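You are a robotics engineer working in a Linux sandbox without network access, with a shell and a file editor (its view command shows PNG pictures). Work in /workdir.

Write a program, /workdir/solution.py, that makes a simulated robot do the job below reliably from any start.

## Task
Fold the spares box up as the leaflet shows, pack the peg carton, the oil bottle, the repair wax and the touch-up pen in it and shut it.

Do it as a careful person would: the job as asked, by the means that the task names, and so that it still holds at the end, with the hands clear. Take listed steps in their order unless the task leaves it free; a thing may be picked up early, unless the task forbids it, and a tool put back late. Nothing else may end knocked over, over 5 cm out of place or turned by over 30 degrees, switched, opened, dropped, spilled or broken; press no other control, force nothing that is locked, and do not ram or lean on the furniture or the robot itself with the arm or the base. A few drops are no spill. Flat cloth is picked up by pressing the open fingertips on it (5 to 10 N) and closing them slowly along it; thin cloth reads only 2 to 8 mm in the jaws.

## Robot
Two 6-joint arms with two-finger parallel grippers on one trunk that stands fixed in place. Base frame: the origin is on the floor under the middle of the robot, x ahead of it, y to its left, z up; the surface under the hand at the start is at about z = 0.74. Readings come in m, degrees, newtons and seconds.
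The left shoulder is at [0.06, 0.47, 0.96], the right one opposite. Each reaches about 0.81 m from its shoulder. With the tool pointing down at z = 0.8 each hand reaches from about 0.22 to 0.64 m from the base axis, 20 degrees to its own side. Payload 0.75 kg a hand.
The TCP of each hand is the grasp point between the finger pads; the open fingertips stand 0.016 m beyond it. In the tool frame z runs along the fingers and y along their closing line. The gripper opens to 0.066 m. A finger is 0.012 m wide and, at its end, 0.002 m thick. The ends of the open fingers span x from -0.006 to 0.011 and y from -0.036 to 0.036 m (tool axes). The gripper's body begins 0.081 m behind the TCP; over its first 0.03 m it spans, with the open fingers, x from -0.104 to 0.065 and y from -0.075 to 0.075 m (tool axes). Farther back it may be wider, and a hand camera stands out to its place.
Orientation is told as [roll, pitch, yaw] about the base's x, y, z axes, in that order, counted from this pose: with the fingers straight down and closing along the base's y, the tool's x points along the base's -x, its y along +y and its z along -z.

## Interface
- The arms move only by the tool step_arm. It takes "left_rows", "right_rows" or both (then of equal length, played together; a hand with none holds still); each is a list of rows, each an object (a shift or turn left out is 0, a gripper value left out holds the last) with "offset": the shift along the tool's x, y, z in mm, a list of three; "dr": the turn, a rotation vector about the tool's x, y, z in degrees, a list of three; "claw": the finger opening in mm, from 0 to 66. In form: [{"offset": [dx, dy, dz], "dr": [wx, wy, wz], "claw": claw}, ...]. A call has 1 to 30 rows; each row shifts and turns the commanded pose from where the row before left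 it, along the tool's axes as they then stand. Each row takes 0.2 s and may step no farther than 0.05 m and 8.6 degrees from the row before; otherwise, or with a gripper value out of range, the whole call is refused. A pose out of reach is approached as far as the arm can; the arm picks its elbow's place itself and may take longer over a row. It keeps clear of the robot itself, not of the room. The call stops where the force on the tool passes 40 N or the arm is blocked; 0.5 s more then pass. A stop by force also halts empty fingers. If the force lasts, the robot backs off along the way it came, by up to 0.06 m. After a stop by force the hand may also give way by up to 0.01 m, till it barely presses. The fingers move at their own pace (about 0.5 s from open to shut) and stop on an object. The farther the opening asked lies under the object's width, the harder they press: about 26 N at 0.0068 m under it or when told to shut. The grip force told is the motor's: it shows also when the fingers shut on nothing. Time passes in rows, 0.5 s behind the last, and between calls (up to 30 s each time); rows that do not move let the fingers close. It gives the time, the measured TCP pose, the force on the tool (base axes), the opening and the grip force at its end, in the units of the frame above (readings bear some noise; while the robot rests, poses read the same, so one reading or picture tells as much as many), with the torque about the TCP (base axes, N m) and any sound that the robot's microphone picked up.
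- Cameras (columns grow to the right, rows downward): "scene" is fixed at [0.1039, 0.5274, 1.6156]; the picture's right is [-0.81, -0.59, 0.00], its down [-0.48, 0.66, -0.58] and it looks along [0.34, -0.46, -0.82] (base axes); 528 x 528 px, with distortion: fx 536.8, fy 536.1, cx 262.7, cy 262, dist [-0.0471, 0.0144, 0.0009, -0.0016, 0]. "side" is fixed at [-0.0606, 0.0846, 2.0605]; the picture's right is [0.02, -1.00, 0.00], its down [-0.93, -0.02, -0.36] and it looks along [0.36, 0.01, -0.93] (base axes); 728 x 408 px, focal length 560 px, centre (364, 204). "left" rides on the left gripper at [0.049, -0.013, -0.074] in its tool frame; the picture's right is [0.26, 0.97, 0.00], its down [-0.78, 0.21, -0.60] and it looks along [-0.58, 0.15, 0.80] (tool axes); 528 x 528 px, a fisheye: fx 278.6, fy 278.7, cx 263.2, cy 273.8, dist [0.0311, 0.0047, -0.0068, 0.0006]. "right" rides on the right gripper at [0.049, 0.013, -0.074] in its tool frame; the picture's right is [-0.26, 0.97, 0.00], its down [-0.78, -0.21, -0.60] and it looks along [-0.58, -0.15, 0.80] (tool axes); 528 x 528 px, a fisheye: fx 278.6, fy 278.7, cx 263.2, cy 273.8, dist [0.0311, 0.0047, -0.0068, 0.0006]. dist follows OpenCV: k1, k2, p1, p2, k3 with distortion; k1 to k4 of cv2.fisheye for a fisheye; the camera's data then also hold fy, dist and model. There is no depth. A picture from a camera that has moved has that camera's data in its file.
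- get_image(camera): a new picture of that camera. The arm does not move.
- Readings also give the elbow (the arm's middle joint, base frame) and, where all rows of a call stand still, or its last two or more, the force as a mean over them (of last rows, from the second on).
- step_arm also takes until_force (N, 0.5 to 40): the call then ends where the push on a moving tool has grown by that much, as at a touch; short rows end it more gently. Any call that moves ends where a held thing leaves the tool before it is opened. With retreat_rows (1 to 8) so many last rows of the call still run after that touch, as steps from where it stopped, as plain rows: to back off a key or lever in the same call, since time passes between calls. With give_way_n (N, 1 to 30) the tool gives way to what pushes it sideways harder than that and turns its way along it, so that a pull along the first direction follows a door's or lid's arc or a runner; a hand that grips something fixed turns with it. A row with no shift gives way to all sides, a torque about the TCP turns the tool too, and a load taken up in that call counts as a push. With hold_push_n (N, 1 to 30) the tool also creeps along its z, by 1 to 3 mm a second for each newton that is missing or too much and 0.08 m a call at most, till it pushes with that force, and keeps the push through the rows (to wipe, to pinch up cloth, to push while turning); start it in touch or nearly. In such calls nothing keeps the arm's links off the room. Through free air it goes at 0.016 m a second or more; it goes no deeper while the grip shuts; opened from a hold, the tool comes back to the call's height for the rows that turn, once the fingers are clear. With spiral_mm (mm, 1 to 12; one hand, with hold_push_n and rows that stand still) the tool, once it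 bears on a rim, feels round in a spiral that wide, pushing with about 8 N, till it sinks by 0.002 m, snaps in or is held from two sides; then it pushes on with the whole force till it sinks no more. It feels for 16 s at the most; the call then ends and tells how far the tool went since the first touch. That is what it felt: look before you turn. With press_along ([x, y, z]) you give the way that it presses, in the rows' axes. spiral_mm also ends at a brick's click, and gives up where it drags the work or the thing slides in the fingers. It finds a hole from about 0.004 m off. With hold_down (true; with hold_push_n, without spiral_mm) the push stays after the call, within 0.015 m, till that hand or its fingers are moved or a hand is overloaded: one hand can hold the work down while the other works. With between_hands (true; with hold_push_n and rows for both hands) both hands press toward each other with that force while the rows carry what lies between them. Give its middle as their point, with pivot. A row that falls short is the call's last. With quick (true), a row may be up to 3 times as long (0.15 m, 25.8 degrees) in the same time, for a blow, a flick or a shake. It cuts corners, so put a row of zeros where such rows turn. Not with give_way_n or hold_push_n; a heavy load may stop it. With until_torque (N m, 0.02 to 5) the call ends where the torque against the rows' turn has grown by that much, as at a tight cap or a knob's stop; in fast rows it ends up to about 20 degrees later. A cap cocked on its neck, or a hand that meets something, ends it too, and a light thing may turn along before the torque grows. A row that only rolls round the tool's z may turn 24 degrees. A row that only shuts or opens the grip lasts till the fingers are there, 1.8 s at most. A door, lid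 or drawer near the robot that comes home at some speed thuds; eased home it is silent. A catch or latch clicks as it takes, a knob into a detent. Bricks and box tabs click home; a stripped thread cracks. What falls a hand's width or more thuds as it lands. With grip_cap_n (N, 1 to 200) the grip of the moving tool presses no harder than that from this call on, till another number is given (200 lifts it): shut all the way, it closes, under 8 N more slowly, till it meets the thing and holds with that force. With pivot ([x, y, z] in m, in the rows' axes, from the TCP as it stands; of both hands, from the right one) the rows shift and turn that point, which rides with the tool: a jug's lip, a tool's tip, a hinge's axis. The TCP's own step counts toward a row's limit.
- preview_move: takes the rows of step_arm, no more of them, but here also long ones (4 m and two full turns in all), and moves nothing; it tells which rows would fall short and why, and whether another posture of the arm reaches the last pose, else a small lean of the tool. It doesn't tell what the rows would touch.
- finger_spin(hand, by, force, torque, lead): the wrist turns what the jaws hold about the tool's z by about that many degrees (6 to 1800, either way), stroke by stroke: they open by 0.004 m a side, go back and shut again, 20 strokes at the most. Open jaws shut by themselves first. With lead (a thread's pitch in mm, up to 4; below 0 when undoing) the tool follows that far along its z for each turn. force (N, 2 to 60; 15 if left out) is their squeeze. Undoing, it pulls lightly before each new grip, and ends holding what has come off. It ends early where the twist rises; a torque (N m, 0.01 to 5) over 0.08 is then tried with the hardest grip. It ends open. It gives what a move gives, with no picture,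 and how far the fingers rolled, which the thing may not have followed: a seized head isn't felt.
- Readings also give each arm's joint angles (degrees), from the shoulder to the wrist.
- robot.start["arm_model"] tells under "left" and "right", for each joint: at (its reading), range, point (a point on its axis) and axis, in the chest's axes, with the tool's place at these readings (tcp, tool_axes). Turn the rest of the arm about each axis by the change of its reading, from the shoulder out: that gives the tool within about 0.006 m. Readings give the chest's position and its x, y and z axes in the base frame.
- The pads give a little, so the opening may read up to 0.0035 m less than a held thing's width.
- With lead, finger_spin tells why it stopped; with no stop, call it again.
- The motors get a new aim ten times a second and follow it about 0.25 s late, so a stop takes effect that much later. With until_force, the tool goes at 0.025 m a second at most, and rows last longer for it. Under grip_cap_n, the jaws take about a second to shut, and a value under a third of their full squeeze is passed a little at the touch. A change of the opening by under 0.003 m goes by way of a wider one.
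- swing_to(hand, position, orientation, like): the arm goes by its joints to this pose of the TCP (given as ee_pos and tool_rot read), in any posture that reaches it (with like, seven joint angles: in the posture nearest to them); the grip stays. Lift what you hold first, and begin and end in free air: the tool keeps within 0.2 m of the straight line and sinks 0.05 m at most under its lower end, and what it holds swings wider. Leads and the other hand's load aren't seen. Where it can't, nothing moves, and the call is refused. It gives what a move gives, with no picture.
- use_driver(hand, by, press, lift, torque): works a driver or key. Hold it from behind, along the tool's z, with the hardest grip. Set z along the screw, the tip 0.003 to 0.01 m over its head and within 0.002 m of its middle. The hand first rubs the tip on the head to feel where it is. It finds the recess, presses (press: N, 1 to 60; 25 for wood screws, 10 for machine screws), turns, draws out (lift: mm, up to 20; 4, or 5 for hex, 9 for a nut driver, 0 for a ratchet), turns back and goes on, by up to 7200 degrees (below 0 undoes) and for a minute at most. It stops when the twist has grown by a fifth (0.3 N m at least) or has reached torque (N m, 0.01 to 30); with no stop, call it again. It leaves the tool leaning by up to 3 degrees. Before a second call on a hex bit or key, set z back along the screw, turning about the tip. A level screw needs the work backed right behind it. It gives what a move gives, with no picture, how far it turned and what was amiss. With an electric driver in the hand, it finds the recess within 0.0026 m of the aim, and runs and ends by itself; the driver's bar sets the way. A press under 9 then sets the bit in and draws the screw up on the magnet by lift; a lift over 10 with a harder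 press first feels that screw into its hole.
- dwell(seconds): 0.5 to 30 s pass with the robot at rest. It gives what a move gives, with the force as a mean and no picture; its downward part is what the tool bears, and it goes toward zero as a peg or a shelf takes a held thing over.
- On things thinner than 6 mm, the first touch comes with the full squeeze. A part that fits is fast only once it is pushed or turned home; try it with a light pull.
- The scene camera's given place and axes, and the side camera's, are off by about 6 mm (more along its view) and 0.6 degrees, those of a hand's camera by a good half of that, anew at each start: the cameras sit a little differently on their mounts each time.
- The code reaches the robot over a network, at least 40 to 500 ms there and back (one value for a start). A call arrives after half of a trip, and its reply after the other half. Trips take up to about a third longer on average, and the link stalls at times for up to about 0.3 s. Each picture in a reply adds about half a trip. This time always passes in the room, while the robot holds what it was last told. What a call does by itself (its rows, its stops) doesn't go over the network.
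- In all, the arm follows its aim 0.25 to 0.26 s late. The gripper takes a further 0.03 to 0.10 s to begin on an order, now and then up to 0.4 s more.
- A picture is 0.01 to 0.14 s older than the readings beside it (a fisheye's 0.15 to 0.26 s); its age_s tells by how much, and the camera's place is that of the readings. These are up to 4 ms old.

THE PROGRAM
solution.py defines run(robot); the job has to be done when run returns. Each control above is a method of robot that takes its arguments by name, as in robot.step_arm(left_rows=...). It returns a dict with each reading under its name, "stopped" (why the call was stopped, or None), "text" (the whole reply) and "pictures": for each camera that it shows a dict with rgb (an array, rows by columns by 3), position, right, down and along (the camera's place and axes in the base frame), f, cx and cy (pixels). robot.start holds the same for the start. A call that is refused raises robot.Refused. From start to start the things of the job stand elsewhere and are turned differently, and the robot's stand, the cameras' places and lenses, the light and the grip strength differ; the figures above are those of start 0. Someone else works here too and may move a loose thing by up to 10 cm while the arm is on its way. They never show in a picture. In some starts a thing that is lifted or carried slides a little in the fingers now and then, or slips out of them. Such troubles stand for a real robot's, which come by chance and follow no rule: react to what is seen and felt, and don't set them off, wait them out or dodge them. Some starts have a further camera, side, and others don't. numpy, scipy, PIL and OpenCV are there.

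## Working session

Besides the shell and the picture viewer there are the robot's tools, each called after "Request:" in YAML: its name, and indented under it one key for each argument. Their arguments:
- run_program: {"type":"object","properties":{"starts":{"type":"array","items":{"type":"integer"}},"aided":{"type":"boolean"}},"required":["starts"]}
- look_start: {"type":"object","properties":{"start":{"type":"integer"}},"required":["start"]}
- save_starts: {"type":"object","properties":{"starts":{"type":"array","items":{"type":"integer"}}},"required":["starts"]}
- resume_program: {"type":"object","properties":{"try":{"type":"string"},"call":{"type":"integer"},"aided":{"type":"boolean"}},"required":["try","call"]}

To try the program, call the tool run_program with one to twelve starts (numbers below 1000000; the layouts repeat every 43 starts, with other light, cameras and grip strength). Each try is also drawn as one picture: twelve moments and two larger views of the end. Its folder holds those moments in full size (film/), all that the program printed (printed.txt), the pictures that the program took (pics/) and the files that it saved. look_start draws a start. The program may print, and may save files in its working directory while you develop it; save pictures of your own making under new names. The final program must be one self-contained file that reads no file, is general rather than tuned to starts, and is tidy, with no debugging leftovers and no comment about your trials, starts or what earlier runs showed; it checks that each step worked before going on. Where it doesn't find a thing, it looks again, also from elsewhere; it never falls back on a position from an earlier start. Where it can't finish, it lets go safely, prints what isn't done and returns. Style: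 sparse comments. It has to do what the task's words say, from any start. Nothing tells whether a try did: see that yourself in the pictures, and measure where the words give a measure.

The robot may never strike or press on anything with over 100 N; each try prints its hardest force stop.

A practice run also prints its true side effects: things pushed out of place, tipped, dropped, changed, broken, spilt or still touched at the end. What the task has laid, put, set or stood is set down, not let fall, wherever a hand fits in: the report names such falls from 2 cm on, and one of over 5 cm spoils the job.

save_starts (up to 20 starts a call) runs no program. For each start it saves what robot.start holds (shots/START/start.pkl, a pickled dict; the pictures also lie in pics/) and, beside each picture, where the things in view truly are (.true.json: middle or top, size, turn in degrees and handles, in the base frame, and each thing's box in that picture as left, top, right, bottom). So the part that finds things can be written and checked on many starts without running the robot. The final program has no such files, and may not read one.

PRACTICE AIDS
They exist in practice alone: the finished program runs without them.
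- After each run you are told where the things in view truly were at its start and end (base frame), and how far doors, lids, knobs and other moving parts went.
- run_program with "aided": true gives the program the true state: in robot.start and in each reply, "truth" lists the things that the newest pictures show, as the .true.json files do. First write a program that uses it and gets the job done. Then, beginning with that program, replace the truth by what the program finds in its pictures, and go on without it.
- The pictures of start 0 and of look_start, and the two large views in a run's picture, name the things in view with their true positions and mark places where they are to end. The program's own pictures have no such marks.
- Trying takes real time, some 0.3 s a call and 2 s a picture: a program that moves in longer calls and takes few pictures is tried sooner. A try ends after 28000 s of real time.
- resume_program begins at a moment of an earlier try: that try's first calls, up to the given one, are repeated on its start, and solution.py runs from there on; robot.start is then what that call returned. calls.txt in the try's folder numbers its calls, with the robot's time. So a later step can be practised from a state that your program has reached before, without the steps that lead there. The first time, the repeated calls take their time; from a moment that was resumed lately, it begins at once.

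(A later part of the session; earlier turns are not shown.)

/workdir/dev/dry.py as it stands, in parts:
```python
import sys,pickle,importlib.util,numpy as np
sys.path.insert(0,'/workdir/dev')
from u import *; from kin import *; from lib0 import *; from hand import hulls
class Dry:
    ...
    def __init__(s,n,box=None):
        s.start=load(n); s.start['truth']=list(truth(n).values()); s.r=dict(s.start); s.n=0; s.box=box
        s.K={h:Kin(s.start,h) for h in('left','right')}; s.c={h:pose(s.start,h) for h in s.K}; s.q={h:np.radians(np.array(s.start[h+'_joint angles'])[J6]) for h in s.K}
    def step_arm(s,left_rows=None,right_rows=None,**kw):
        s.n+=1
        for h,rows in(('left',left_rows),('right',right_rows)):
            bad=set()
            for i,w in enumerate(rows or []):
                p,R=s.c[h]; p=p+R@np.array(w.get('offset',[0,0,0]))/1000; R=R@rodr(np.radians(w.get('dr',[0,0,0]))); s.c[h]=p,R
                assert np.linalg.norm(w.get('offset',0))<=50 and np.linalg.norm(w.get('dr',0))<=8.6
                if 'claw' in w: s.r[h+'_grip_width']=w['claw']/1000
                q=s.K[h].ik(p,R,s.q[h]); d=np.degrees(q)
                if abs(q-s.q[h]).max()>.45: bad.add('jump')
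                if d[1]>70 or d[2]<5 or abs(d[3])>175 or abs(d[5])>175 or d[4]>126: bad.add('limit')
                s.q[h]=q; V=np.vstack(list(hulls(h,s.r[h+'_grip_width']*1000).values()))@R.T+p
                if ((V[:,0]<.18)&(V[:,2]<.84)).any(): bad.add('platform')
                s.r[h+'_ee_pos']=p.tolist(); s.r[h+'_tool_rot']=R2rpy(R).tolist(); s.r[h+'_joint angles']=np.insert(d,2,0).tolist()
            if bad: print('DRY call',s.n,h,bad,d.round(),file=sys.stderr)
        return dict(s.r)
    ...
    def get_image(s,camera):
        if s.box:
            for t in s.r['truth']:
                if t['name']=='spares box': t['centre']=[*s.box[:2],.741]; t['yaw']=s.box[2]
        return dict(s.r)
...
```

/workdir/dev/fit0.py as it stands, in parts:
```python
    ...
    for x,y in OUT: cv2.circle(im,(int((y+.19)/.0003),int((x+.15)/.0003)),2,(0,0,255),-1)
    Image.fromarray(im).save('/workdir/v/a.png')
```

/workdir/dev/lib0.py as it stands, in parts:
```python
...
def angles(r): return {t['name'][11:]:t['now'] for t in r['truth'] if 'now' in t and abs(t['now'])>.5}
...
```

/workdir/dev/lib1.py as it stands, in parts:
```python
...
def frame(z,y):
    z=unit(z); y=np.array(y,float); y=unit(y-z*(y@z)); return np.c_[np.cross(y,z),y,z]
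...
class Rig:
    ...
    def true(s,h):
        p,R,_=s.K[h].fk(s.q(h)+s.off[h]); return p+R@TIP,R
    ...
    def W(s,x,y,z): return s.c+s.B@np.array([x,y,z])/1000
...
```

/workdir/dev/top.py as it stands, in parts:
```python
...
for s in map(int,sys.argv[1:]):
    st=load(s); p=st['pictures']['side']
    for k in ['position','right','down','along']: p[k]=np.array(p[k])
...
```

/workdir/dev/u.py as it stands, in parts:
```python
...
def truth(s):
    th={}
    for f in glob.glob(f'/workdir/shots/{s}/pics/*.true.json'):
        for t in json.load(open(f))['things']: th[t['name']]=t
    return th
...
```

```bash
mkdir -p /workdir/src; cd /workdir; cat > src/a_base.py <<'E'
"""Fold the spares box, pack the four spares in it and shut it."""
import itertools
from dataclasses import dataclass, replace

import cv2
import numpy as np
from scipy import ndimage
from scipy.optimize import least_squares
from scipy.spatial import ConvexHull, cKDTree
from scipy.spatial.transform import Rotation

TABLE = 0.74
MM = 0.001
UP = np.array([0.0, 0.0, 1.0])


class Failed(Exception):
    """A step did not work."""


def turn(vector):
    return cv2.Rodrigues(np.asarray(vector, float))[0]


def turn_between(a, b):
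    return Rotation.from_matrix(a.T @ b).as_rotvec()


def rx(degrees):
    return turn(np.radians([degrees, 0, 0]))


def ry(degrees):
    return turn(np.radians([0, degrees, 0]))


def rz(degrees):
    return turn(np.radians([0, 0, degrees]))


def cos(degrees):
    return np.cos(np.radians(degrees))


def sin(degrees):
    return np.sin(np.radians(degrees))


def norm(v):
    return np.linalg.norm(v, axis=-1)


def unit(v):
    v = np.asarray(v, float)
    return v / (norm(v)[..., None] + 1e-12)


def corners(xs, ys, zs):
    return np.array(list(itertools.product(xs, ys, zs)), float)


E
cat > src/b_box.py <<'E'
# The box's frame, in mm: x to the far side wall, y to the front wall, z up from the table.
CARD = 3.0
HALF_X, HALF_Y, WALL, LID = 91.5, 76.6, 48.2, 142.2


def mirrored(half):
    return half + [(-x, y) for x, y in reversed(half)]


def blank_panels():
    """Each panel's parent, crease (a point, and the way out from it) and flat outline."""
    panels = {
        'base': (None, (0, 0), (1, 0), mirrored([(91.5, -76.6), (91.5, 76.6)])),
        'front': ('base', (0, 76.6), (0, 1), mirrored([(92.5, 76.6), (92.5, 124.8)])),
        'rim': ('front', (0, 124.8), (0, 1), mirrored([(88.8, 124.8), (88.8, 131.4)])),
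        'inner': ('rim', (0, 131.4), (0, 1), mirrored([(88.8, 131.4), (85.8, 175.8)])),
        'back': ('base', (0, -76.6), (0, -1), mirrored([(92.5, -124.8), (92.5, -76.6)])),
        'lid': ('back', (0, -124.8), (0, -1), mirrored([(87.7, -267), (87.7, -124.8)])),
        'flap': ('lid', (0, -267), (0, -1), mirrored([(71, -307), (82, -267)])),
    }
    for s, tag in ((1, 'far'), (-1, 'near')):
        for name, parent, point, out, outline in (
            ('side', 'base', (91.5, 0), (1, 0), [(91.5, -73.3), (139.8, -73.3), (139.8, 73.3), (91.5, 73.3)]),
            ('front ear', f'{tag} side', (116, 73.3), (0, 1),
             [(94.5, 73.3), (137.6, 73.3), (137.6, 112.5), (127.5, 131.7), (94.5, 131.7)]),
            ('back ear', f'{tag} side', (116, -73.3), (0, -1),
             [(94.5, -127.2), (128, -127.2), (137.6, -109), (137.6, -73.3), (94.5, -73.3)]),
            ('wing', 'lid', (87.7, -195), (1, 0),
             [(87.7, -259.5), (127.2, -245), (127.2, -172), (116, -151), (104, -138), (96, -132), (87.7, -130)]),
            ('tab', 'inner', (50, 175.8), (0, 1), [(31, 175.8), (69, 175.8), (65, 178.6), (35, 178.6)]),
        ):
            panels[f'{tag} {name}'] = (parent, (s * point[0], point[1]), (s * out[0], out[1]),
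                                       [(s * x, y) for x, y in outline[::s]])
    return panels


PANELS = blank_panels()
SIDE = {1: 'far', -1: 'near'}


@dataclass
class Box:
    x: float
    y: float
    yaw: float
    folds: dict

    @property
    def axes(self):
        return rz(self.yaw)

    def at(self, x, y, z):
        return np.array([self.x, self.y, TABLE]) + self.axes @ [x, y, z] * MM

    def local(self, point):
        return (point - [self.x, self.y, TABLE]) @ self.axes / MM

    def folded(self, folds):
        return replace(self, folds={**self.folds, **folds})

    def frames(self):
        """For each panel, the motion from the flat blank's middle plane (m) to the base frame."""
        frames = {None: (self.axes, self.at(0, 0, CARD / 2))}
        for name, (parent, point, out, _) in PANELS.items():
            rot, shift = frames[parent]
            fold = turn(np.radians(self.folds.get(name, 0.0)) * np.array([out[1], -out[0], 0.0]))
            pivot = np.array([*point, 0.0]) * MM
            frames[name] = (rot @ fold, shift + rot @ (pivot - fold @ pivot))
        return frames

    def on(self, panel, x, y, z=0.0):
        rot, shift = self.frames()[panel]
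        return rot @ [x, y, z] * MM + shift


E
cat > src/c_arm.py <<'E'
TIP = np.array([0.0025, 0.0, 0.016])
UPPER_ARM = np.array([0.0595, 0.0, 0.3])
FOREARM, HAND = 0.3, 0.1998
LOW = np.radians([-170, -100, 12, -168, -100, -168])
HIGH = np.radians([170, 67.5, 172, 168, 121, 168])
STIFFNESS = np.array([55, 265, 240, 40, 125, 10.0])
FRICTION = np.radians([0.2, 0.92, 0.45, 0.25, 0.3, 0.3])
SAG = np.radians([0, 0.3, 0, 0, 0.15, 0])
DOWN = np.diag([-1.0, 1.0, -1.0])
OPEN = 66.0


def hand_parts(side, claw):
    """Convex parts of a hand, from the middle between its fingertips."""
    finger = np.vstack([corners((-3, 8), (0, 2.2), [16]), corners((-20, 16), (3, 18), [-20]),
                        corners((-31, 25), (6, 27), [-50]), corners((-22, 17), (7, 27), [-78])]) + [0, claw / 2, 0]
    parts = [
        finger, finger * [1, -1, 1],
        corners((-20, 15), (-75, 75), (-103, -79)),
        corners((-35, 20), (-25, 25), (-135, -100)),
        corners((-70, -30), (-12, 12), (-130, -110)),
        np.array([[x, y, z] for x, z in ((-117, -118), (-100, -91), (-62, -110), (-78, -138)) for y in (-22, 22)]),
        corners((40, 65), (-13 * side - 11, -13 * side + 11), (-97, -74)),
        np.array([[34 * cos(a), 34 * sin(a), z] for a in range(0, 360, 45) for z in (-135, -222)]),
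    ]
    return [part * MM - TIP for part in parts]


@dataclass
class Way:
    """A waypoint of the fingertips; what is left out stays as it was."""
    at: np.ndarray = None
    axes: np.ndarray = None
    claw: float = None
    push: tuple = (0, 0, 0)
    rows: int = 1
    pace: float = 30
    by_joints: np.ndarray = None


class Arm:
    def __init__(self, name, reading):
        self.name = name
        self.side = 1 if name == 'left' else -1
        self.shoulder = np.array([0.06, 0.47 * self.side, 0.96])
        self.error = np.zeros(6)
        self.claw = OPEN
        self.read(reading)
        self.take_over()

    def read(self, reading):
        s, name = self.side, self.name
        self.tcp = np.array(reading[f'{name}_ee_pos'])
        self.tool = Rotation.from_euler('xyz', reading[f'{name}_tool_rot'], degrees=True).as_matrix() @ DOWN
        self.angles = np.radians(np.delete(reading[f'{name}_joint angles'], 2)) * [-s, 1, 1, -s, 1, -s]
        self.width = reading[f'{name}_grip_width'] / MM
        self.force = np.array(reading[f'{name}_force'])

    def take_over(self):
        """Go on from the measured pose."""
        self.command = (self.tcp, self.tool)
        self.joints = self.angles + self.error
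        self.slack = np.zeros(6)
        self.trim = np.zeros(6)
        self.push = np.zeros(3)

    def forward(self, q):
        frames = [rz(np.degrees(q[0]))]
        for axis, angle in zip((ry, ry, rz, ry, rz), np.degrees(q[1:])):
            frames.append(frames[-1] @ axis(angle))
        elbow = self.shoulder + frames[1] @ UPPER_ARM
        wrist = elbow + frames[2][:, 2] * FOREARM
        tip = wrist + frames[5] @ (TIP + HAND * UP)
        axes = np.array([frame[:, k] for frame, k in zip(frames, (2, 1, 1, 2, 1, 2))])
        levers = np.cross(axes, tip - [self.shoulder, self.shoulder, elbow, wrist, wrist, wrist])
        return tip, frames[5], levers

    def inverse(self, tip, axes, like):
        """The joint angles nearest to the given ones, or None."""
        d = tip - axes @ (TIP + HAND * UP) - self.shoulder
        upper, far = norm(UPPER_ARM), norm(d)
        if far > upper + FOREARM - 0.002:
            return None
        slope = np.arctan2(np.hypot(d[0], d[1]), d[2])
        q0 = np.arctan2(d[1], d[0])
        q1 = slope - np.arccos((upper ** 2 + far ** 2 - FOREARM ** 2) / (2 * upper * far))
        q1 -= np.arctan2(UPPER_ARM[0], UPPER_ARM[2])
        q2 = slope + np.arccos((FOREARM ** 2 + far ** 2 - upper ** 2) / (2 * FOREARM * far)) - q1
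        w = (rz(np.degrees(q0)) @ ry(np.degrees(q1 + q2))).T @ axes
        options = [np.array([q0, q1, q2, np.arctan2(s * w[1, 2], s * w[0, 2]), s * np.arccos(np.clip(w[2, 2], -1, 1)),
                             np.arctan2(s * w[2, 1], -s * w[2, 0])]) for s in (1, -1)]
        options = [q for q in options if np.all(q > LOW) and np.all(q < HIGH)]
        return min(options, key=lambda q: norm(q - like), default=None)

    def pose(self, error=None):
        """Where the fingertips truly are, and the hand's axes."""
        told, told_axes, _ = self.forward(self.angles)
        tip, axes, _ = self.forward(self.angles + (self.error if error is None else error))
        return tip + self.tcp + self.tool @ TIP - told, axes @ told_axes.T @ self.tool

    def aim(self):
        return self.forward(self.joints)[:2]

    def path(self, ways, q=None, claw=None):
        """Joint angles, opening and push for each row, or None where the arm can't follow."""
        q, claw, push = self.joints if q is None else q, self.claw if claw is None else claw, self.push
        steps = []
        for way in ways:
            q0, (tip, axes, _) = q, self.forward(q)
            claw = claw if way.claw is None else way.claw
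            if way.by_joints is not None:
                poses = [self.forward(q0 + (way.by_joints - q0) * t) for t in np.linspace(0, 1, 7)]
                shift = 6 * max(norm(a[0] - b[0]) for a, b in zip(poses, poses[1:]))
                spin = 6 * max(norm(turn_between(a[1], b[1])) for a, b in zip(poses, poses[1:]))
                spin = max(spin, np.abs(way.by_joints - q0).max() / 2)
            else:
                line = np.zeros(3) if way.at is None else way.at - tip
                twist = np.zeros(3) if way.axes is None else turn_between(axes, way.axes)
                shift, spin = norm(line), norm(twist)
            count = int(np.ceil(max(way.rows, shift / MM / way.pace, np.degrees(spin) / 6.5)))
            for t in np.arange(1, count + 1) / count:
                if way.by_joints is not None:
                    q = q0 + (way.by_joints - q0) * t
                else:
                    before, q = q, self.inverse(tip + line * t, axes @ turn(twist * t), q)
                    if q is None or np.abs(q - before).max() > 0.6:
                        return None
                steps.append((q, claw, push + (way.push - push) * t))
            push = np.array(way.push, float)
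        return steps

    def rows(self, steps):
        """Rows that make up for the joints' friction, their softness and their reading errors."""
        rows = []
        for i, (q, claw, push) in enumerate(steps):
            self.slack = np.clip(self.slack + (q - self.joints) / np.radians(0.25), -1, 1) * (i < len(steps) - 1)
            self.joints, self.claw, self.push = q, claw, push
            load = self.forward(q)[2] @ push / STIFFNESS
            tip, axes, _ = self.forward(q - self.error - SAG + FRICTION * self.slack + load + self.trim)
            tcp, (last, last_axes) = tip - axes @ TIP, self.command
            shift = last_axes.T @ (tcp - last)
            twist = turn_between(last_axes, axes)
            share = 1 / max(1, norm(shift) / 0.049, np.degrees(norm(twist)) / 8.5)
            rows.append({'offset': (shift * share / MM).tolist(), 'dr': np.degrees(twist * share).tolist(),
                         'claw': float(claw)})
            self.command = (last + last_axes @ shift * share, last_axes @ turn(twist * share))
        return rows


E
cat > dev/sim.py <<'E'
"""local replica (my own model from measurements)"""
import sys,numpy as np,mujoco,cv2,pickle,copy,json,glob
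sys.path.insert(0,'/workdir/dev')
import u
from scipy.spatial.transform import Rotation as Rot
import types
G=types.ModuleType('G'); sys.modules['G']=G
exec(''.join(open(f'/workdir/src/{f}.py').read() for f in('a_base','b_box','c_arm')),G.__dict__)
PAN=G.PANELS
TN={'front':'front wall','rim':'wall top','inner':'inner wall','back':'back wall','lid':'lid','flap':'tuck flap'}
for a,b in(('far','left'),('near','right')):
    TN.update({f'{a} side':f'{b} side',f'{a} front ear':f'{b} front ear',f'{a} back ear':f'{b} back ear',f'{a} wing':f'{b} lid wing'})
LEN={'front':185,'rim':178,'inner':178,'back':185,'lid':175,'flap':164,'side':147,'ear':43,'wing':130}
PAR=dict(mu_f=.75,mu_t=.5,mu_c=.4,fr=1.,ks={},lim={})
S=lambda v:' '.join('%.5f'%x for x in np.ravel(v))
ITEMS={'peg carton':('box',(.033,.022,.013),.04),'oil bottle':('box',(.041,.017,.013),.06),'repair wax':('cylinder',(.026,.0115),.04),'touch-up pen':('box',(.046,.009,.008),.015)}
def build(n,box,P):
    t=u.truth(n); L=[x for f in glob.glob(f'/workdir/shots/{n}/pics/*.true.json') for x in json.load(open(f))['things'] if x['name']=='screw-in leg']
    o=np.min([x['centre'] for x in L],0); e=o[0]-.075; ry=o[1]-.76
    A=[];W=[];ACT=[];EQ=[]
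    W.append(f'<geom name="table" type="box" pos="{e+.4} {ry+.8} .72" size=".4 .8 .02" friction="{P["mu_t"]}" rgba=".3 .45 .3 1" contype="1" conaffinity="14"/>')
    W.append(f'<geom name="platform" type="box" pos=".03 0 .815" size=".14 .6 .015" rgba=".15 .15 .15 1" contype="1" conaffinity="14"/>')
    W.append(f'<geom name="leaflet" type="box" pos="{e+.39+.15*np.sin(.35)} {ry+.24} {.74+.15*np.cos(.35)}" euler="0 .35 0" size=".002 .21 .15" rgba=".9 .9 .9 1" contype="1" conaffinity="14"/>')
    for i,(a,b) in enumerate([(0,0),(.09,0),(0,.087),(.09,.087)]): W.append(f'<geom name="leg{i}" type="cylinder" pos="{o[0]+a} {o[1]+b} .787" size=".032 .047" rgba=".2 .2 .25 1" contype="1" conaffinity="14"/>')
    for k,(ty,sz,m) in ITEMS.items(): W.append(f'<body name="{k}" pos="{t[k]["centre"][0]} {t[k]["centre"][1]} {.74+sz[-1]}" euler="0 0 {np.radians(t[k]["yaw"])}"><freejoint/><geom name="{k}" type="{ty}" size="{S(sz)}" mass="{m}" friction=".4" rgba=".3 .4 .8 1" contype="2" conaffinity="15"/></body>')
    def panel(k):
        par,pt,out,poly=PAN[k]; v=[[x/1e3,y/1e3,z] for x,y in poly for z in(-.0015,.0015)]; p=np.array(poly)/1e3
        shape=f'type="mesh" mesh="{k}"'
        if len(p)==4 and len(set(p[:,0]))==2: shape=f'type="box" pos="{S(p.mean(0))} 0" size="{S(np.ptp(p,axis=0)/2)} .0015"'
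        else: A.append(f'<mesh name="{k}" vertex="{S(v)}"/>')
        g=f'<geom name="{k}" {shape} density="170" friction="{P["mu_c"]}" rgba=".75 .55 .35 1" contype="2" conaffinity="15"/>'
        if par is None: h=f'<body name="{k}" pos="{box[0]} {box[1]} .7415" euler="0 0 {np.radians(box[2])}"><joint type="free" armature="2e-5"/>'
        else: h=f'<body name="{k}"><joint name="{k}" pos="{pt[0]/1e3} {pt[1]/1e3} 0" axis="{out[1]} {-out[0]} 0" range="-1 {np.radians(P["lim"].get(k,135))}" armature="5e-5" damping=".01" stiffness=".5" solreflimit=".004 1"/>'
        return h+g+''.join(panel(c) for c in PAN if PAN[c][0]==k and 'tab' not in c)+'</body>'
    W.append(panel('base'))
    for h,s,ct in(('left',1,4),('right',-1,8)):
        parts=[p+G.TIP+[0,0,G.HAND] for p in G.hand_parts(s,0)]; nm=['f1','f2','rail','motor','neck','d405','cam','wrist']
        for k,p in zip(nm,parts): A.append(f'<mesh name="{h}_{k}" vertex="{S(p)}"/>')
        ge=lambda k:f'<geom name="{h}_{k}" type="mesh" mesh="{h}_{k}" mass=".08" friction="{P["mu_f"]}" rgba="{.35 if s>0 else .25} .25 {.25 if s>0 else .4} 1" contype="{ct}" conaffinity="{15-ct}"/>'
        x=''
        for i,(pos,ax) in enumerate(zip([f'.06 {.47*s} .96','0 0 0','.0595 0 .3','0 0 .3','0 0 0','0 0 0'],'zyyzyz')):
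            kp=G.STIFFNESS[i]
            x+=f'<body name="{h}{i}" pos="{pos}" gravcomp="1"><joint name="{h}{i}" axis="{"0 0 1" if ax=="z" else "0 1 0"}" damping="{kp*.12}" armature="{kp*.0015}" frictionloss="{G.FRICTION[i]*kp*P["fr"]}" solimpfriction=".98 .98 .001"/>'
            if i==2: x+=f'<geom name="{h}_fore" type="cylinder" fromto="0 0 0 0 0 .27" size=".025" mass=".5" rgba=".3 .3 .3 1" contype="{ct}" conaffinity="{15-ct}"/>'
            elif i<5: x+='<inertial pos="0 0 0" mass=".1" diaginertia=".001 .001 .001"/>'
            ACT.append(f'<position joint="{h}{i}" kp="{kp}"/>')
        x+=''.join(ge(k) for k in nm[2:])
        for k,sg in(('f1',1),('f2',-1)): x+=f'<body name="{h}{k}" gravcomp="1"><joint name="{h}{k}" type="slide" axis="0 {sg} 0" range="0 .033" damping="100" armature=".25" solreflimit=".004 1"/>{ge(k)}</body>'
        W.append(x+'</body>'*6); EQ.append(f'<joint joint1="{h}f1" joint2="{h}f2" solref=".004 1"/>'); ACT.append(f'<position joint="{h}f1" kp="15000" forcerange="-52 52"/>')
    return f'<mujoco><compiler angle="radian"/><option timestep=".002" cone="elliptic" impratio="10" integrator="implicitfast" noslip_iterations="0"><flag multiccd="enable"/></option><default><geom solref=".004 1" solimp=".97 .995 .001"/></default><asset>{"".join(A)}</asset><worldbody>{"".join(W)}</worldbody><equality>{"".join(EQ)}</equality><actuator>{"".join(ACT)}</actuator></mujoco>',e
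class Sim:
    class Refused(Exception): pass
    local=True
    def __init__(s,n,box=None,folds={},**par):
        s.P={**PAR,**par}; st=u.load(n); b=u.truth(n)['spares box']; box=box or [*b['centre'][:2],b['yaw']%360-180]
        xml,s.edge=build(n,box,s.P); s.m=m=mujoco.MjModel.from_xml_string(xml); s.d=d=mujoco.MjData(m); s.n=n
        s.A={h:G.Arm(h,st) for h in('left','right')}; s.q={};s.c={};s.claw={}
        for h,a in s.A.items():
            s.q[h]=a.angles.copy(); t,R,_=a.forward(a.angles); s.c[h]=(t-R@G.TIP,R); s.claw[h]=66
            for i in range(6): d.joint(f'{h}{i}').qpos[0]=a.angles[i]
            d.joint(h+'f1').qpos[0]=d.joint(h+'f2').qpos[0]=.033
        s.H=list(TN); s.jq=np.array([m.joint(k).qposadr[0] for k in s.H]); s.ji=np.array([m.joint(k).id for k in s.H]); s.len=np.array([LEN[k.split()[-1]]*s.P['ks'].get(k.split()[-1],1) for k in s.H])/147
        s.mx=np.array([folds.get(k,(0,0))[1] for k in s.H],float); d.qpos[s.jq]=np.radians([folds.get(k,(0,0))[0] for k in s.H]); s.latched=False; s.sound=None
        s.frames=[]; s.bad={}; s.calls=0; s.ctrl(s.q); s.run(.2); s.start=s.reply(); s.start['pictures']={}
    def ctrl(s,q):
        s.d.ctrl[:]=np.concatenate([np.r_[q[h]+G.SAG,s.claw[h]/2000 if s.claw[h]>0 else -.004] for h in s.A])
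    def ang(s): return dict(zip(s.H,np.degrees(s.d.qpos[s.jq])))
    def run(s,T,q0=None):
        m,d=s.m,s.d; n=int(round(T/.02))
        for i in range(n):
            if q0: s.ctrl({h:q0[h]+(s.q[h]-q0[h])*(i+1)/n for h in s.A})
            a=np.degrees(d.qpos[s.jq]); s.mx=np.maximum(s.mx,a); mx=np.maximum(s.mx,10); rest=.56*(mx-10)
            k=np.interp(mx,[10,37,114,135],[.13,.2,.3,.32])*s.len/np.radians(mx-rest)
            if not s.latched and a[1]+a[2]>172 and a[0]>84: s.latched=True; s.sound='a click'
            if s.latched: rest[:3]=90; k[:3]=5
            m.qpos_spring[s.jq]=np.radians(rest); m.jnt_stiffness[s.ji]=k
            mujoco.mj_step(m,d,10)
        f=np.zeros(6)
        for i,c in enumerate(d.contact):
            a,b=sorted([m.geom(c.geom1).name,m.geom(c.geom2).name],key=lambda x:'_' not in x)
            if ('_' in a and not(a[-2:] in('f1','f2') and (b in PAN or b=='table'))) or ((a in PAN)!=(b in PAN) and '_' not in a and 'table' not in(a,b) and not s.latched):
                mujoco.mj_contactForce(m,d,i,f); s.bad[a,b]=max(s.bad.get((a,b),0),f[0])
        s.frames.append((d.time,s.calls,d.qpos.copy()))
    def contacts(s):
        m,d=s.m,s.d; f=np.zeros(6); o={}
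        for i,c in enumerate(d.contact):
            a,b=m.geom(c.geom1).name,m.geom(c.geom2).name
            if 'table' in(a,b) and '_' not in a+b: continue
            mujoco.mj_contactForce(m,d,i,f); o[a+'/'+b]=o.get(a+'/'+b,0)+f[0]
        return ' '.join(f'{k}:{v:.0f}' for k,v in o.items() if v>.3).replace('left_','L').replace('right_','R')
    def reply(s):
        d=s.d; r={'stopped':None,'time':round(d.time,1),'text':''}
        for j,(h,a) in enumerate(s.A.items()):
            q=np.array([d.joint(f'{h}{i}').qpos[0] for i in range(6)]); t,R,Lv=a.forward(q); sg=a.side
            r[h+'_ee_pos']=(t-R@G.TIP).round(4).tolist(); r[h+'_tool_rot']=Rot.from_matrix(R@G.DOWN).as_euler('xyz',degrees=True).round(1).tolist()
            r[h+'_joint angles']=np.insert(np.degrees(q)*[-sg,1,1,-sg,1,-sg],2,0).round(1).tolist(); r[h+'_grip_width']=d.joint(h+'f1').qpos[0]+d.joint(h+'f2').qpos[0]
            r[h+'_force']=(-np.linalg.lstsq(Lv,d.actuator_force[j*7:j*7+6],rcond=None)[0]).round(1).tolist(); r[h+'_finger_force']=abs(d.actuator_force[j*7+6])/2; r[h+'_wrist_torque']=[0,0,0]
        def T(k,n,dy=0):
            b=d.body(k); R=b.xmat.reshape(3,3); return {'name':n,'centre':b.xpos.tolist(),'yaw':np.degrees(np.arctan2(R[1,0]-R[0,1],R[0,0]+R[1,1]))+dy,'tilt':np.degrees(np.arccos(min(1,R[2,2])))}
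        r['truth']=[T('base','spares box',180)]+[T(k,k) for k in ITEMS]+[{'name':'spares box '+TN[k],'now':v} for k,v in s.ang().items()]
        if s.sound: r['sound']=s.sound; r['text']='sound: a click'; s.sound=None
        return r
    def step_arm(s,left_rows=None,right_rows=None,grip_cap_n=None,**kw):
        s.calls+=1; rows={h:v for h,v in(('left',left_rows),('right',right_rows)) if v}; n=len(next(iter(rows.values()))); assert n<=30 and all(len(v)==n for v in rows.values()); warn=set()
        for i in range(n):
            q0=dict(s.q)
            for h,v in rows.items():
                w=v[i]; p,R=s.c[h]; p=p+R@np.array(w.get('offset',[0,0,0]))/1000; R=R@G.turn(np.radians(w.get('dr',[0,0,0]))); s.c[h]=p,R
                if grip_cap_n: s.m.actuator_forcerange[6+7*(h=='right')]=np.array([-2,2])*min(26,grip_cap_n)
                lo,hi=G.LOW,G.HIGH; G.LOW,G.HIGH=np.radians([-175,-104,2,-175,-105,-175]),np.radians([175,70,178,175,126,175])
                q=s.A[h].inverse(p+R@G.TIP,R,s.q[h]); G.LOW,G.HIGH=lo,hi
                if q is None or abs(q-s.q[h]).max()>.8: warn.add(h+' unreachable')
                if q is not None: s.q[h]=q
                s.claw[h]=w.get('claw',s.claw[h]); V=(np.vstack(G.hand_parts(s.A[h].side,s.claw[h]))+G.TIP)@R.T+p
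                if ((V[:,0]<.18)&(V[:,2]<.84)).any(): warn.add(h+' platform')
            s.run(.2,q0)
        s.run(.7)
        if s.bad or warn: print(f'   SIM call {s.calls}',*warn,*[f'{a}/{b}:{v:.0f}' for (a,b),v in s.bad.items()]); s.bad={}
        return s.reply()
    def dwell(s,seconds): s.run(seconds); return s.reply()
    def preview_move(s,**k): return {'text':''}
    def get_image(s,camera): s.run(.3); return {'truth':s.reply()['truth'],'pictures':{camera:None}}
    def draw(s,qpos,views=((-25,35),(90,0),(0,0)),size=260,span=.42,at=(0,0,.06)):
        m=s.m; d=mujoco.MjData(m); d.qpos[:]=qpos; mujoco.mj_kinematics(m,d); c=d.body('base').xpos; Rb=d.body('base').xmat.reshape(3,3); Rb=G.rz(np.degrees(np.arctan2(Rb[1,0]-Rb[0,1],Rb[0,0]+Rb[1,1]))); c=np.r_[c[:2],.74]+Rb@at; out=[]
        for az,el in views:
            C=Rb@G.rz(az)@G.ry(el); g=(np.arange(size)-size/2)*span/size; U,V=np.meshgrid(g,g); Z=np.full(U.shape,9.); im=np.full((size,size,3),235,np.uint8)
            for i in range(m.ngeom):
                ge=m.geom(i); z=ge.size; ty=ge.type[0]
                if el<20 and(ge.name in('platform','leaflet') or ge.name[:3]=='leg'): continue
                if ty==7: k=ge.dataid[0]; v=m.mesh_vert[m.mesh_vertadr[k]:m.mesh_vertadr[k]+m.mesh_vertnum[k]]
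                elif ty==6: v=G.corners(*[(-a,a) for a in z])
                else: v=np.array([[z[0]*G.cos(a),z[0]*G.sin(a),b] for a in range(0,360,30) for b in(-z[1],z[1])])
                v=(v@d.geom_xmat[i].reshape(3,3).T+d.geom_xpos[i]-c)@C*[1,-1,-1]
                lo=np.clip((v[:,1:].min(0)/span+.5)*size,0,size).astype(int); hi=np.clip((v[:,1:].max(0)/span+.5)*size+2,0,size).astype(int)
                if (hi<=lo).any(): continue
                E=np.unique(G.ConvexHull(v).equations.round(6),axis=0); E[abs(E[:,0])<1e-6,0]=1e-6; sl=np.s_[lo[1]:hi[1],lo[0]:hi[0]]
                t=-(U[sl][...,None]*E[:,1]+V[sl][...,None]*E[:,2]+E[:,3])/E[:,0]; fr=E[:,0]<0; k=t[...,fr].argmax(-1); a=t[...,fr].max(-1); b=t[...,~fr].min(-1)
                ok=(a<b)&(a<Z[sl]); sh=.55+.5*np.clip(E[fr,:3]@G.unit([-.6,-.35,-.7]),0,1)
                Z[sl][ok]=a[ok]; im[sl][ok]=np.clip(sh[k[ok]][:,None]*ge.rgba[:3]*(400 if '_' in ge.name else 255),0,255)
            im[cv2.dilate(Z,np.ones((2,2)))-Z>.012]//=2; out.append(im)
        return np.vstack(out)
    def film(s,times,path='/workdir/v/a.png',cols=6,**k):
        T=np.array([f[0] for f in s.frames]); ims=[]
        for t in times:
            f=s.frames[abs(T-t).argmin()]; im=s.draw(f[2],**k); cv2.putText(im,'%.1f c%d'%f[:2],(3,14),0,.45,(200,0,0),1); ims.append(im)
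        while len(ims)%cols and len(ims)>cols: ims.append(ims[0]*0)
        cv2.imwrite(path,np.vstack([np.hstack(ims[i:i+cols]) for i in range(0,len(ims),cols)])[...,::-1])
E
cd dev; python3 -c "
from sim import *; import time
s=Sim(16); t=time.time(); s.dwell(5); print(time.time()-t); s.film([1],size=400,span=.9,views=((-25,45),))
a=G.Arm('left',u.load(9)); print(a.forward(a.angles)[0]-a.tcp-a.tool@G.TIP, np.degrees(a.inverse(*a.aim(),a.angles)-a.angles))"
```

```text
0.262937068939209
[1.87517773e-05 1.09131372e-04 2.77863137e-05] [ 0.00000000e+00  2.86249921e-14 -2.54444375e-14 -1.31694842e-15
  1.27222187e-14  6.36110936e-15]
```

```bash
cd /workdir; cat > src/d_rig.py <<'E'
PLATFORM_X, PLATFORM_Z = 0.18, 0.84
CRUISE = 0.88


def surface_points(vertices, spacing):
    points = []
    for triangle in vertices[ConvexHull(vertices).simplices]:
        n = int(norm(triangle - np.roll(triangle, 1, 0)).max() / spacing) + 1
        points.append(np.array([(i, j, n - i - j) for i in range(n + 1) for j in range(n + 1 - i)]) @ triangle / n)
    points = np.vstack(points)
    return np.vstack([points[np.unique(np.round(points / spacing), axis=0, return_index=True)[1]], vertices])


class Rig:
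    """Plans and plays the moves of both arms."""

    def __init__(self, robot):
        self.robot = robot
        self.left, self.right = Arm('left', robot.start), Arm('right', robot.start)
        self.arms = (self.left, self.right)
        self.skins = {(arm, claw): np.vstack([surface_points(part, 0.012) for part in hand_parts(arm.side, claw)])
                      for arm in self.arms for claw in (0, 33, 66)}
        self.obstacles = None
        self.heard = ''

    def other(self, arm):
        return self.right if arm is self.left else self.left

    def skin(self, arm, q, claw):
        tip, axes, _ = arm.forward(q)
        return self.skins[arm, 33 * round(claw / 33)] @ axes.T + tip

    def clearance(self, arm, steps, beside=None):
        """The least room that the hand has on its way, less what it should keep free."""
        other = self.other(arm)
        beside = cKDTree(self.skin(other, *(beside or (other.joints, other.claw))))
        room = 0.02
        for q, claw, push in steps[::-2]:
            points = self.skin(arm, q, claw)
            told = self.skin(arm, q - arm.error + arm.forward(q)[2] @ push / STIFFNESS, claw)
            body = points[self.skins[arm, 33 * round(claw / 33)][:, 2] < -0.06]
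            room = min(room, np.maximum(told[:, 0] - PLATFORM_X, told[:, 2] - PLATFORM_Z).min() - 0.002,
                       body[:, 2].min() - TABLE - 0.006,
                       beside.query(points, distance_upper_bound=0.04)[0].min() - 0.014)
            if self.obstacles is not None:
                room = min(room, self.obstacles.query(points, distance_upper_bound=0.04)[0].min() - 0.008)
        return room

    def choose(self, arm, plans, beside=None):
        """The first plan with good room, else the roomiest: its index and its first joint angles."""
        best = (-0.006, None, None)
        for index, ways in enumerate(plans):
            for like in (arm.joints * [1, 1, 1, 0, 0, 1] + [0, 0, 0, 0, pitch, 0] for pitch in (9, -9)):
                q = arm.inverse(ways[0].at, ways[0].axes, like)
                steps = None if q is None else arm.path(ways, q)
                if steps is None:
                    continue
                bend = min(abs(np.degrees(step[0][4])) for step in steps)
                room = min(self.clearance(arm, steps, beside), (bend - 12) * MM)
                if room > 0.005:
                    return index, q
                best = max(best, (room, index, q), key=lambda option: option[0])
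        if best[1] is None:
            raise Failed(f'the {arm.name} hand has no free way')
        return best[1:]

    def route(self, arm, goal, claw):
        """Waypoints to the given joint angles, over the work and past the other hand."""
        tip, axes = arm.aim()
        end, end_axes, _ = arm.forward(goal)
        best = (-0.008, None)
        for height, back in itertools.product((CRUISE - 0.04, CRUISE, CRUISE + 0.05, CRUISE + 0.1), (0, 0.04, 0.09)):
            over = [np.array([p[0], p[1] + back * arm.side, max(p[2], height)]) for p in (tip, end)]
            down = arm.path([Way(over[1])], goal)
            if down is None:
                continue
            ways = [Way(over[0]), Way(by_joints=down[-1][0], claw=claw, pace=40), Way(end, end_axes)]
            up, steps = arm.path(ways[:1]), arm.path(ways)
            if steps is None:
                continue
            low = min(self.skin(arm, q, opening)[:, 2].min() for q, opening, _ in arm.path(ways[1:2], up[-1][0]))
            room = min(self.clearance(arm, steps[1:-1]), low - CRUISE + 0.055)
            if room > 0:
                return ways
            best = max(best, (room, ways), key=lambda option: option[0])
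        if best[1] is None:
            raise Failed(f'the {arm.name} hand has no route')
        return best[1]

    def begin(self, arm, plans):
        """Bring the hand to the start of the best plan, and return that plan's index."""
        index, q = self.choose(arm, plans)
        self.move({arm: self.route(arm, q, plans[index][0].claw)})
        return index

    def move(self, plan, **options):
        paths = {arm: arm.path(ways) for arm, ways in plan.items()}
        if any(steps is None for steps in paths.values()):
            raise Failed('a pose is out of reach')
        count = max(map(len, paths.values())) + 2
        for first in range(0, count, 30):
            rows = {f'{arm.name}_rows': arm.rows((steps + steps[-1:] * count)[first:min(first + 30, count)])
                    for arm, steps in paths.items()}
            self.take(self.robot.step_arm(**rows, **options))

    def take(self, reading):
        self.last = reading
        for arm in self.arms:
            arm.read(reading)
        self.heard += ' '.join(str(value) for key, value in reading.items() if 'sound' in key or 'heard' in key)
        short = [f'{key}: {value}' for key, value in reading.items() if 'out of reach' in key]
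        if reading['stopped'] or short:
            for arm in self.arms:
                arm.take_over()
            raise Failed(reading['stopped'] or short[0])

    def correct(self, arm, along=np.eye(3), most=6.0):
        """Take up what the fingertips lag behind their aim, as far as so many newtons explain."""
        levers = arm.forward(arm.joints)[2]
        lag = along.T @ along @ (arm.aim()[0] - arm.pose()[0])
        force = np.linalg.solve(levers.T / STIFFNESS @ levers + 1e-4 * np.eye(3), lag)
        arm.trim = arm.trim + levers @ force / max(1, norm(force) / most) / STIFFNESS


E
cat > dev/truth_eyes.py <<'E'
import pickle, os
TN={'front':'front wall','rim':'wall top','inner':'inner wall','back':'back wall','lid':'lid','flap':'tuck flap'}
for a_,b_ in(('far','left'),('near','right')):
    TN.update({f'{a_} side':f'{b_} side',f'{a_} front ear':f'{b_} front ear',f'{a_} back ear':f'{b_} back ear',f'{a_} wing':f'{b_} lid wing'})
NT={'spares box '+v:k for k,v in TN.items()}
OFF={(0.347,0.444):dict(right=[0.2,0.2,-0.3,-0.2,0,1.0],left=[-0.9,-0.4,0.3,2.7,-0.2,-1.4]),
 (0.385,0.216):dict(right=[-1.7,-0.5,0.3,4.8,0.5,2.7],left=[-0.5,-0.2,0,2.4,-0.7,2]),
 S11:dict(right=[-0.6,0.2,-0.5,1.2,1.8,-3],left=[-1,-0.1,0.3,3.1,-0.5,-0.4]),
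 S16:dict(right=[0,.2,-.4,1,.1,2],left=[-2.3,-.1,-.1,5,1.5,-.3])}
np.set_printoptions(precision=3,suppress=True,linewidth=160)
I_=lambda v:','.join(str(int(round(x))) for x in v)
class Eyes:
    def __init__(s,rig):
        s.rig=rig; s.box=Box(0,0,0,{}); s.things={}; s.take(rig.robot.start); s.shown={}; s.log=[]
        s.local=getattr(type(rig.robot),'local',False); s.edge=rig.robot.edge if s.local else .185
        if not s.local and rig.robot.start['time']<1:
            k=min(OFF,key=lambda k:norm(rig.left.tcp[:2]-k)); s.edge=[.185,.285,.235,.185][list(OFF).index(k)]
            for a in rig.arms: a.error=np.radians(OFF[k][a.name])*[-a.side,1,1,-a.side,1,-a.side]; a.take_over()
    def take(s,r):
        for t in r['truth']:
            s.things[t['name']]=t
            if t['name']=='spares box': s.box=Box(*t['centre'][:2],t['yaw']%360-180,dict(s.box.folds)); s.tilt=t['tilt']
            elif t['name'] in NT: s.box.folds[NT[t['name']]]=t['now']
            elif 'now' in t: print('??',t['name'])
    def look(s,cams=('left','right')):
        for c in cams:
            g=s.rig.robot.get_image(camera=c); s.take(g)
        return s.box
    def say(s,tag):
        b0=s.box; s.take(s.rig.last); b=s.box; s.box=b0; R=s.rig
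        ch={k:v for k,v in b.folds.items() if abs(v-s.shown.get(k,0))>1.5}; s.shown.update(ch)
        print(f"{R.last['time']:.0f} {tag}|L{I_(b.local(R.left.pose()[0]))} F{I_(R.left.force)}|R{I_(b.local(R.right.pose()[0]))} F{I_(R.right.force)}|B{I_([b.x*1e3,b.y*1e3,b.yaw,s.tilt])}",' '.join((''.join(w[0] for w in k.split()) if ' ' in k else k)+str(int(round(v))) for k,v in ch.items()),R.heard,R.robot.contacts() if s.local and os.environ.get('C') else '')
        R.heard=''


E
python3 - <<'E'
import pickle
s=open('dev/truth_eyes.py').read()
for n in(11,16): s=s.replace(f'S{n}',str(tuple(pickle.load(open(f'shots/{n}/start.pkl','rb'))['left_ee_pos'][:2])))
open('dev/truth_eyes.py','w').write(s)
E
cat > src/f_steps.py <<'E'
class Job:
    def __init__(self, robot):
        self.rig = Rig(robot)
        self.left, self.right = self.rig.arms
        self.eyes = Eyes(self.rig)
        self.move = self.rig.move

    @property
    def box(self):
        return self.eyes.box

    def hand(self, arm, lean, tilt=0, spin=0):
        """Axes of a hand that leans to its own side, tilts to the far side and closes along the box's x."""
        return self.box.axes @ ry(tilt) @ rx(-arm.side * lean) @ rz(spin - arm.side * 90) @ DOWN

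    def corner(self, axes, claw=0, toward=(0, 0, 0)):
        """From the lowest corner of the fingertip that lies that way to the middle between the tips."""
        return (axes[:, 0] * np.clip(axes[2, 0] * 20, -1, 1) * 5.5
                - axes[:, 1] * np.sign(axes[:, 1] @ self.box.axes @ toward) * claw / 2) * MM

    def holds(self, arm, x, y, leans, tilts, force):
        plans = []
        for lean, tilt in itertools.product(leans, tilts):
            axes = self.hand(arm, lean, tilt)
            spot = self.box.at(x, y, CARD) + self.corner(axes)
            plans.append([Way(spot + 0.03 * UP, axes, 0), Way(spot, pace=8), Way(push=-force * UP, rows=2)])
        return plans

    def hold(self, arm, x, y, leans=(42, 35, 50, 25), tilts=(-10, -25, 0, -35), force=15):
        plans = self.holds(arm, x, y, leans, tilts, force)
        self.move({arm: plans[self.rig.begin(arm, plans)][1:]})

    def leave(self, *arms, back=0.06):
        """Ease off, then draw the hands up and to their own sides."""
        plan = {}
        for arm in arms:
            tip = arm.pose()[0]
            arm.trim = np.zeros(6)
            top = np.array([max(tip[0], 0.27), tip[1] + back * arm.side, max(tip[2] + 0.03, CRUISE - 0.03)])
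            plan[arm] = [Way(tip, rows=2), Way(tip + 0.02 * UP, pace=10), Way(top)]
        self.move(plan)

    def square_up(self, goal):
        start = self.box
        spots = {self.left: (0, 100), self.right: (0, -190)}
        self.hold(self.left, *spots[self.left], leans=(30, 40, 20), tilts=(-15,), force=4)
        self.hold(self.right, *spots[self.right], leans=(0, 10, -10), tilts=(0,), force=4)
        tips = {arm: start.local(arm.aim()[0]) for arm in spots}
        plan = {}
        for arm, tip in tips.items():
            line = [Box(*(np.array([start.x, start.y, start.yaw]) * (1 - t) + np.array(goal) * t), {}).at(*tip)
                    for t in np.linspace(0, 1, 13)]
            plan[arm] = [Way(b, push=2 * unit(b - a) - 4 * UP) for a, b in zip(line, line[1:])]
        self.move(plan)
        self.eyes.say('drag')
        for _ in range(2):
            for arm in spots:
                self.rig.correct(arm, np.eye(3)[:2], 3)
            self.move({arm: [Way(push=arm.push)] for arm in spots})
            self.eyes.say('drag')
        self.leave(*spots)

    def swing(self, axes, claw, pivot, out, radius, angle, inward=0.0, onward=0.0):
        """A fingertip at a panel that stands at that angle about a crease, pushing toward and round it."""
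        radial, tangent = np.array(out) * cos(angle) + UP * sin(angle), UP * cos(angle) - np.array(out) * sin(angle)
        return Way(self.box.at(*(pivot + radial * radius)) + self.corner(axes, claw, out), axes, claw,
                   self.box.axes @ (onward * tangent - inward * radial), pace=10)

    def tilt_blank(self, arm, s):
        """Hold one side wall flat and raise the opposite edge, so that the crease between takes a set."""
        holder = self.rig.other(arm)
        self.hold(holder, -s * 112, 35 * holder.side, tilts=(-10 * s, -20 * s, 0))
        self.eyes.look()
        pivot, out, reach = np.array([-s * HALF_X, 35 * arm.side, -1]), (s, 0, 0), 2 * HALF_X + WALL
        plans = []
        for scoop, lean in itertools.product((7, 2), (28, 20, 36, 12, 44)):
            at = lambda *a: self.swing(self.hand(arm, lean, s * scoop), 40, pivot, out, *a)
            outside = at(reach + 7, 0)
            plans.append([replace(outside, at=outside.at + 0.03 * UP), replace(outside, pace=6),
                          replace(at(reach, 0, 6), rows=5), replace(at(reach, 0, 6), rows=2),
                          *[at(reach, angle, 5, 1) for angle in (2, 5, 10, 15, 20, 25, 30, 35, 39)],
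                          *[at(reach, angle, 4) for angle in (30, 20, 12, 7)], replace(at(reach + 8, 7), rows=3)])
        ways = plans[self.rig.begin(arm, plans)]
        self.move({arm: ways[1:4]})
        self.eyes.say('bite')
        self.move({arm: ways[4:13]})
        self.eyes.say('up')
        self.move({arm: ways[13:]})
        self.leave(arm, holder)
        self.eyes.look()
        self.eyes.say('tilted')

    def fold_side(self, arm, s):
        pivot, out = np.array([s * HALF_X, 35 * arm.side, 0]), (s, 0, 0)
        plans = []
        for scoop, lean in itertools.product((14, 7, 2), (28, 20, 36, 12, 44)):
            at = lambda *a: self.swing(self.hand(arm, lean, s * scoop), 40, pivot, out, *a)
            outside = at(WALL + 8, 0)
            plans.append([replace(outside, at=outside.at + 0.03 * UP), replace(outside, pace=6),
                          replace(at(44, 0, 3), rows=3),
                          *[at(np.interp(angle, (0, 45), (43, 35)), angle, np.interp(angle, (20, 60), (3, 0)),
                               np.interp(angle, (0, 30, 120, 140), (2, 5, 7, 9))) for angle in range(7, 141, 7)],
                          replace(at(38, 100), rows=3), at(40, 70), at(45, 45)])
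        ways = plans[self.rig.begin(arm, plans)]
        self.move({arm: ways[1:6]})
        self.eyes.say('bite')
        self.move({arm: ways[6:-3]})
        self.eyes.say('over')
        self.move({arm: ways[-3:]})
        self.leave(arm, back=0.02)
        self.eyes.look()
        self.eyes.say('side')

    def fold_ear(self, arm, s):
        end = arm.side
        name = f"{SIDE[s]} {'front' if end > 0 else 'back'} ear"
        plans = []
        for tilt, lean in itertools.product((0, -12, 12, -25), (30, 20, 40, 10, 50)):
            axes = self.hand(arm, lean, tilt)

            def at(angle, force=0.0):
                box = self.box.folded({name: angle})
                return Way(box.on(name, s * 121, end * 107, -4), axes, 0, box.frames()[name][0][:, 2] * force)
            outside = at(-28)
            plans.append([replace(outside, at=outside.at + 0.035 * UP), replace(outside, pace=12),
                          *[at(angle, np.interp(angle, (-20, 10, 130), (0, 1.5, 2.5))) for angle in range(-15, 136, 10)],
                          replace(at(100), rows=2), at(70), at(50)])
        ways = plans[self.rig.begin(arm, plans)]
        self.move({arm: ways[1:-3]})
        self.eyes.say('over')
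        self.move({arm: ways[-3:]})
        self.leave(arm, back=0.02)
        self.eyes.look()
        self.eyes.say('ear')

    def walls(self):
        L, R = self.left, self.right
        self.tilt_blank(R, 1)
        self.tilt_blank(L, -1)
        self.hold(L, -10, 45)
        self.eyes.look()
        self.fold_side(R, 1)
        self.leave(L)
        self.hold(R, 0, -40, tilts=(0, 10, -10))
        self.eyes.look()
        self.fold_side(L, -1)
        self.fold_ear(L, -1)
        self.fold_ear(L, 1)
        self.leave(R)
        self.hold(L, 0, 20, leans=(35, 42, 25), tilts=(0, -10, -20))
        self.eyes.look()
        self.fold_ear(R, 1)
        self.fold_ear(R, -1)
        self.leave(L)


E
cat > dev/main.py <<'E'
def run(robot):
    j=Job(robot); j.eyes.look()
    j.square_up((max(.385,j.eyes.edge+.155),float(os.environ.get('Y',-.12)),0)); j.eyes.look(); j.eyes.say('square')
    j.walls()
E
cat > dev/mk.sh <<'E'
cd /workdir; cat src/a_base.py src/b_box.py src/c_arm.py src/d_rig.py dev/truth_eyes.py src/f_*.py dev/main.py > solution.py
E
cat > dev/loc.py <<'E'
import os,sys,time,traceback; os.system('sh /workdir/dev/mk.sh')
from sim import *
M=types.ModuleType('M'); sys.modules['M']=M; exec(compile(open('/workdir/solution.py').read(),'/workdir/solution.py','exec'),M.__dict__)
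def go(s,f=None):
    t=time.time()
    try: (f or M.run)(s)
    except Exception: print(''.join(traceback.format_exc().splitlines(True)[-9:]))
    print('real',round(time.time()-t),'sim',round(s.d.time),'calls',s.calls); pickle.dump((s.n,s.frames),open('/tmp/frames.pkl','wb'))
if __name__=='__main__': go(Sim(int(sys.argv[1])))
E
cat > dev/film.py <<'E'
from sim import *
n,f=pickle.load(open('/tmp/frames.pkl','rb')); s=Sim(n); s.frames=f; s.film(eval(sys.argv[1]),**eval('dict(%s)'%(sys.argv[2] if len(sys.argv)>2 else '')))
E
python3 dev/loc.py 16
```

```text
20 drag|L-3,87,6 F0,3,5|R16,-203,3 F-1,0,6|B384,-111,-4,0   
21 drag|L-4,87,6 F1,3,5|R16,-203,3 F-1,-2,6|B384,-111,-4,0   
22 drag|L-4,86,6 F1,3,5|R16,-203,3 F-1,-3,7|B384,-111,-4,0   
25 square|L-8,146,110 F0,0,0|R19,-263,108 F0,0,-3|B384,-110,-4,0   
38 bite|L-113,31,7 F0,0,15|R120,-27,5 F5,-1,1|B384,-111,-4,0   
44 up|L-95,31,7 F-1,0,16|R89,-27,148 F5,0,1|B364,-111,-5,36 back9 lid5 fs7 ns35 nw7  
51 tilted|L-117,90,109 F2,-4,-3|R136,-84,110 F0,0,0|B381,-114,-5,0 back0 lid0 fs0 ns14 nw0  
66 bite|L-118,30,7 F-6,3,4|R112,-31,7 F0,0,15|B381,-114,-5,0   
71 up|L-80,32,144 F-2,0,0|R94,-31,7 F0,0,15|B401,-112,-7,35 back10 lid5 fs35 fw7 ns25  
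79 tilted|L-125,85,109 F2,-4,-3|R119,-91,109 F2,1,-2|B385,-111,-7,0 back0 lid0 fs14 fw0 ns14  
93 bite|L-11,41,7 F0,1,16|R110,-27,24 F5,0,-2|B385,-112,-7,0 fs34  
98 over|L-10,41,7 F0,0,16|R53,-28,35 F5,-2,12|B382,-112,-8,0 fs129  
103 side|L-10,41,7 F0,0,15|R114,-44,109 F1,1,-2|B380,-113,-9,0 fs67  
119 bite|L-114,29,19 F-6,4,0|R-1,-36,7 F-1,-1,16|B381,-113,-9,0 ns29  
123 over|L-46,29,34 F-6,2,11|R-3,-36,7 F0,-1,15|B385,-115,-10,0 ns133 nfe-3 nbe-3  
128 side|L-112,49,109 F1,-3,-2|R-3,-36,7 F0,0,15|B385,-115,-10,0 ns69 nfe0 nbe0  
136 over|L-78,56,37 F0,5,2|R-3,-36,7 F0,-1,15|B385,-115,-10,0 nfe135  
140 ear|L-83,117,109 F1,-2,-2|R-3,-36,7 F0,0,15|B385,-115,-10,0 nfe70  
149 over|L93,66,43 F-1,6,4|R-3,-36,7 F0,-1,15|B385,-115,-10,0 fs60 ffe123  
153 ear|L81,118,109 F2,-2,-2|R-3,-36,7 F0,0,15|B385,-115,-10,0 fs67 ffe64  
169 over|L-2,15,6 F-1,1,16|R90,-62,41 F-2,-5,3|B385,-115,-10,0 fs63 fbe135  
174 ear|L-1,15,6 F0,0,15|R87,-117,109 F2,1,-2|B385,-115,-10,0 fs67 fbe70  
182 over|L-1,15,6 F0,1,15|R-73,-60,38 F-2,-10,8|B385,-115,-10,0 ns75 nbe135  
187 ear|L-1,15,6 F0,0,15|R-76,-117,109 F2,2,-4|B385,-115,-10,0 ns69 nbe70  
real 22 sim 190 calls 57
```

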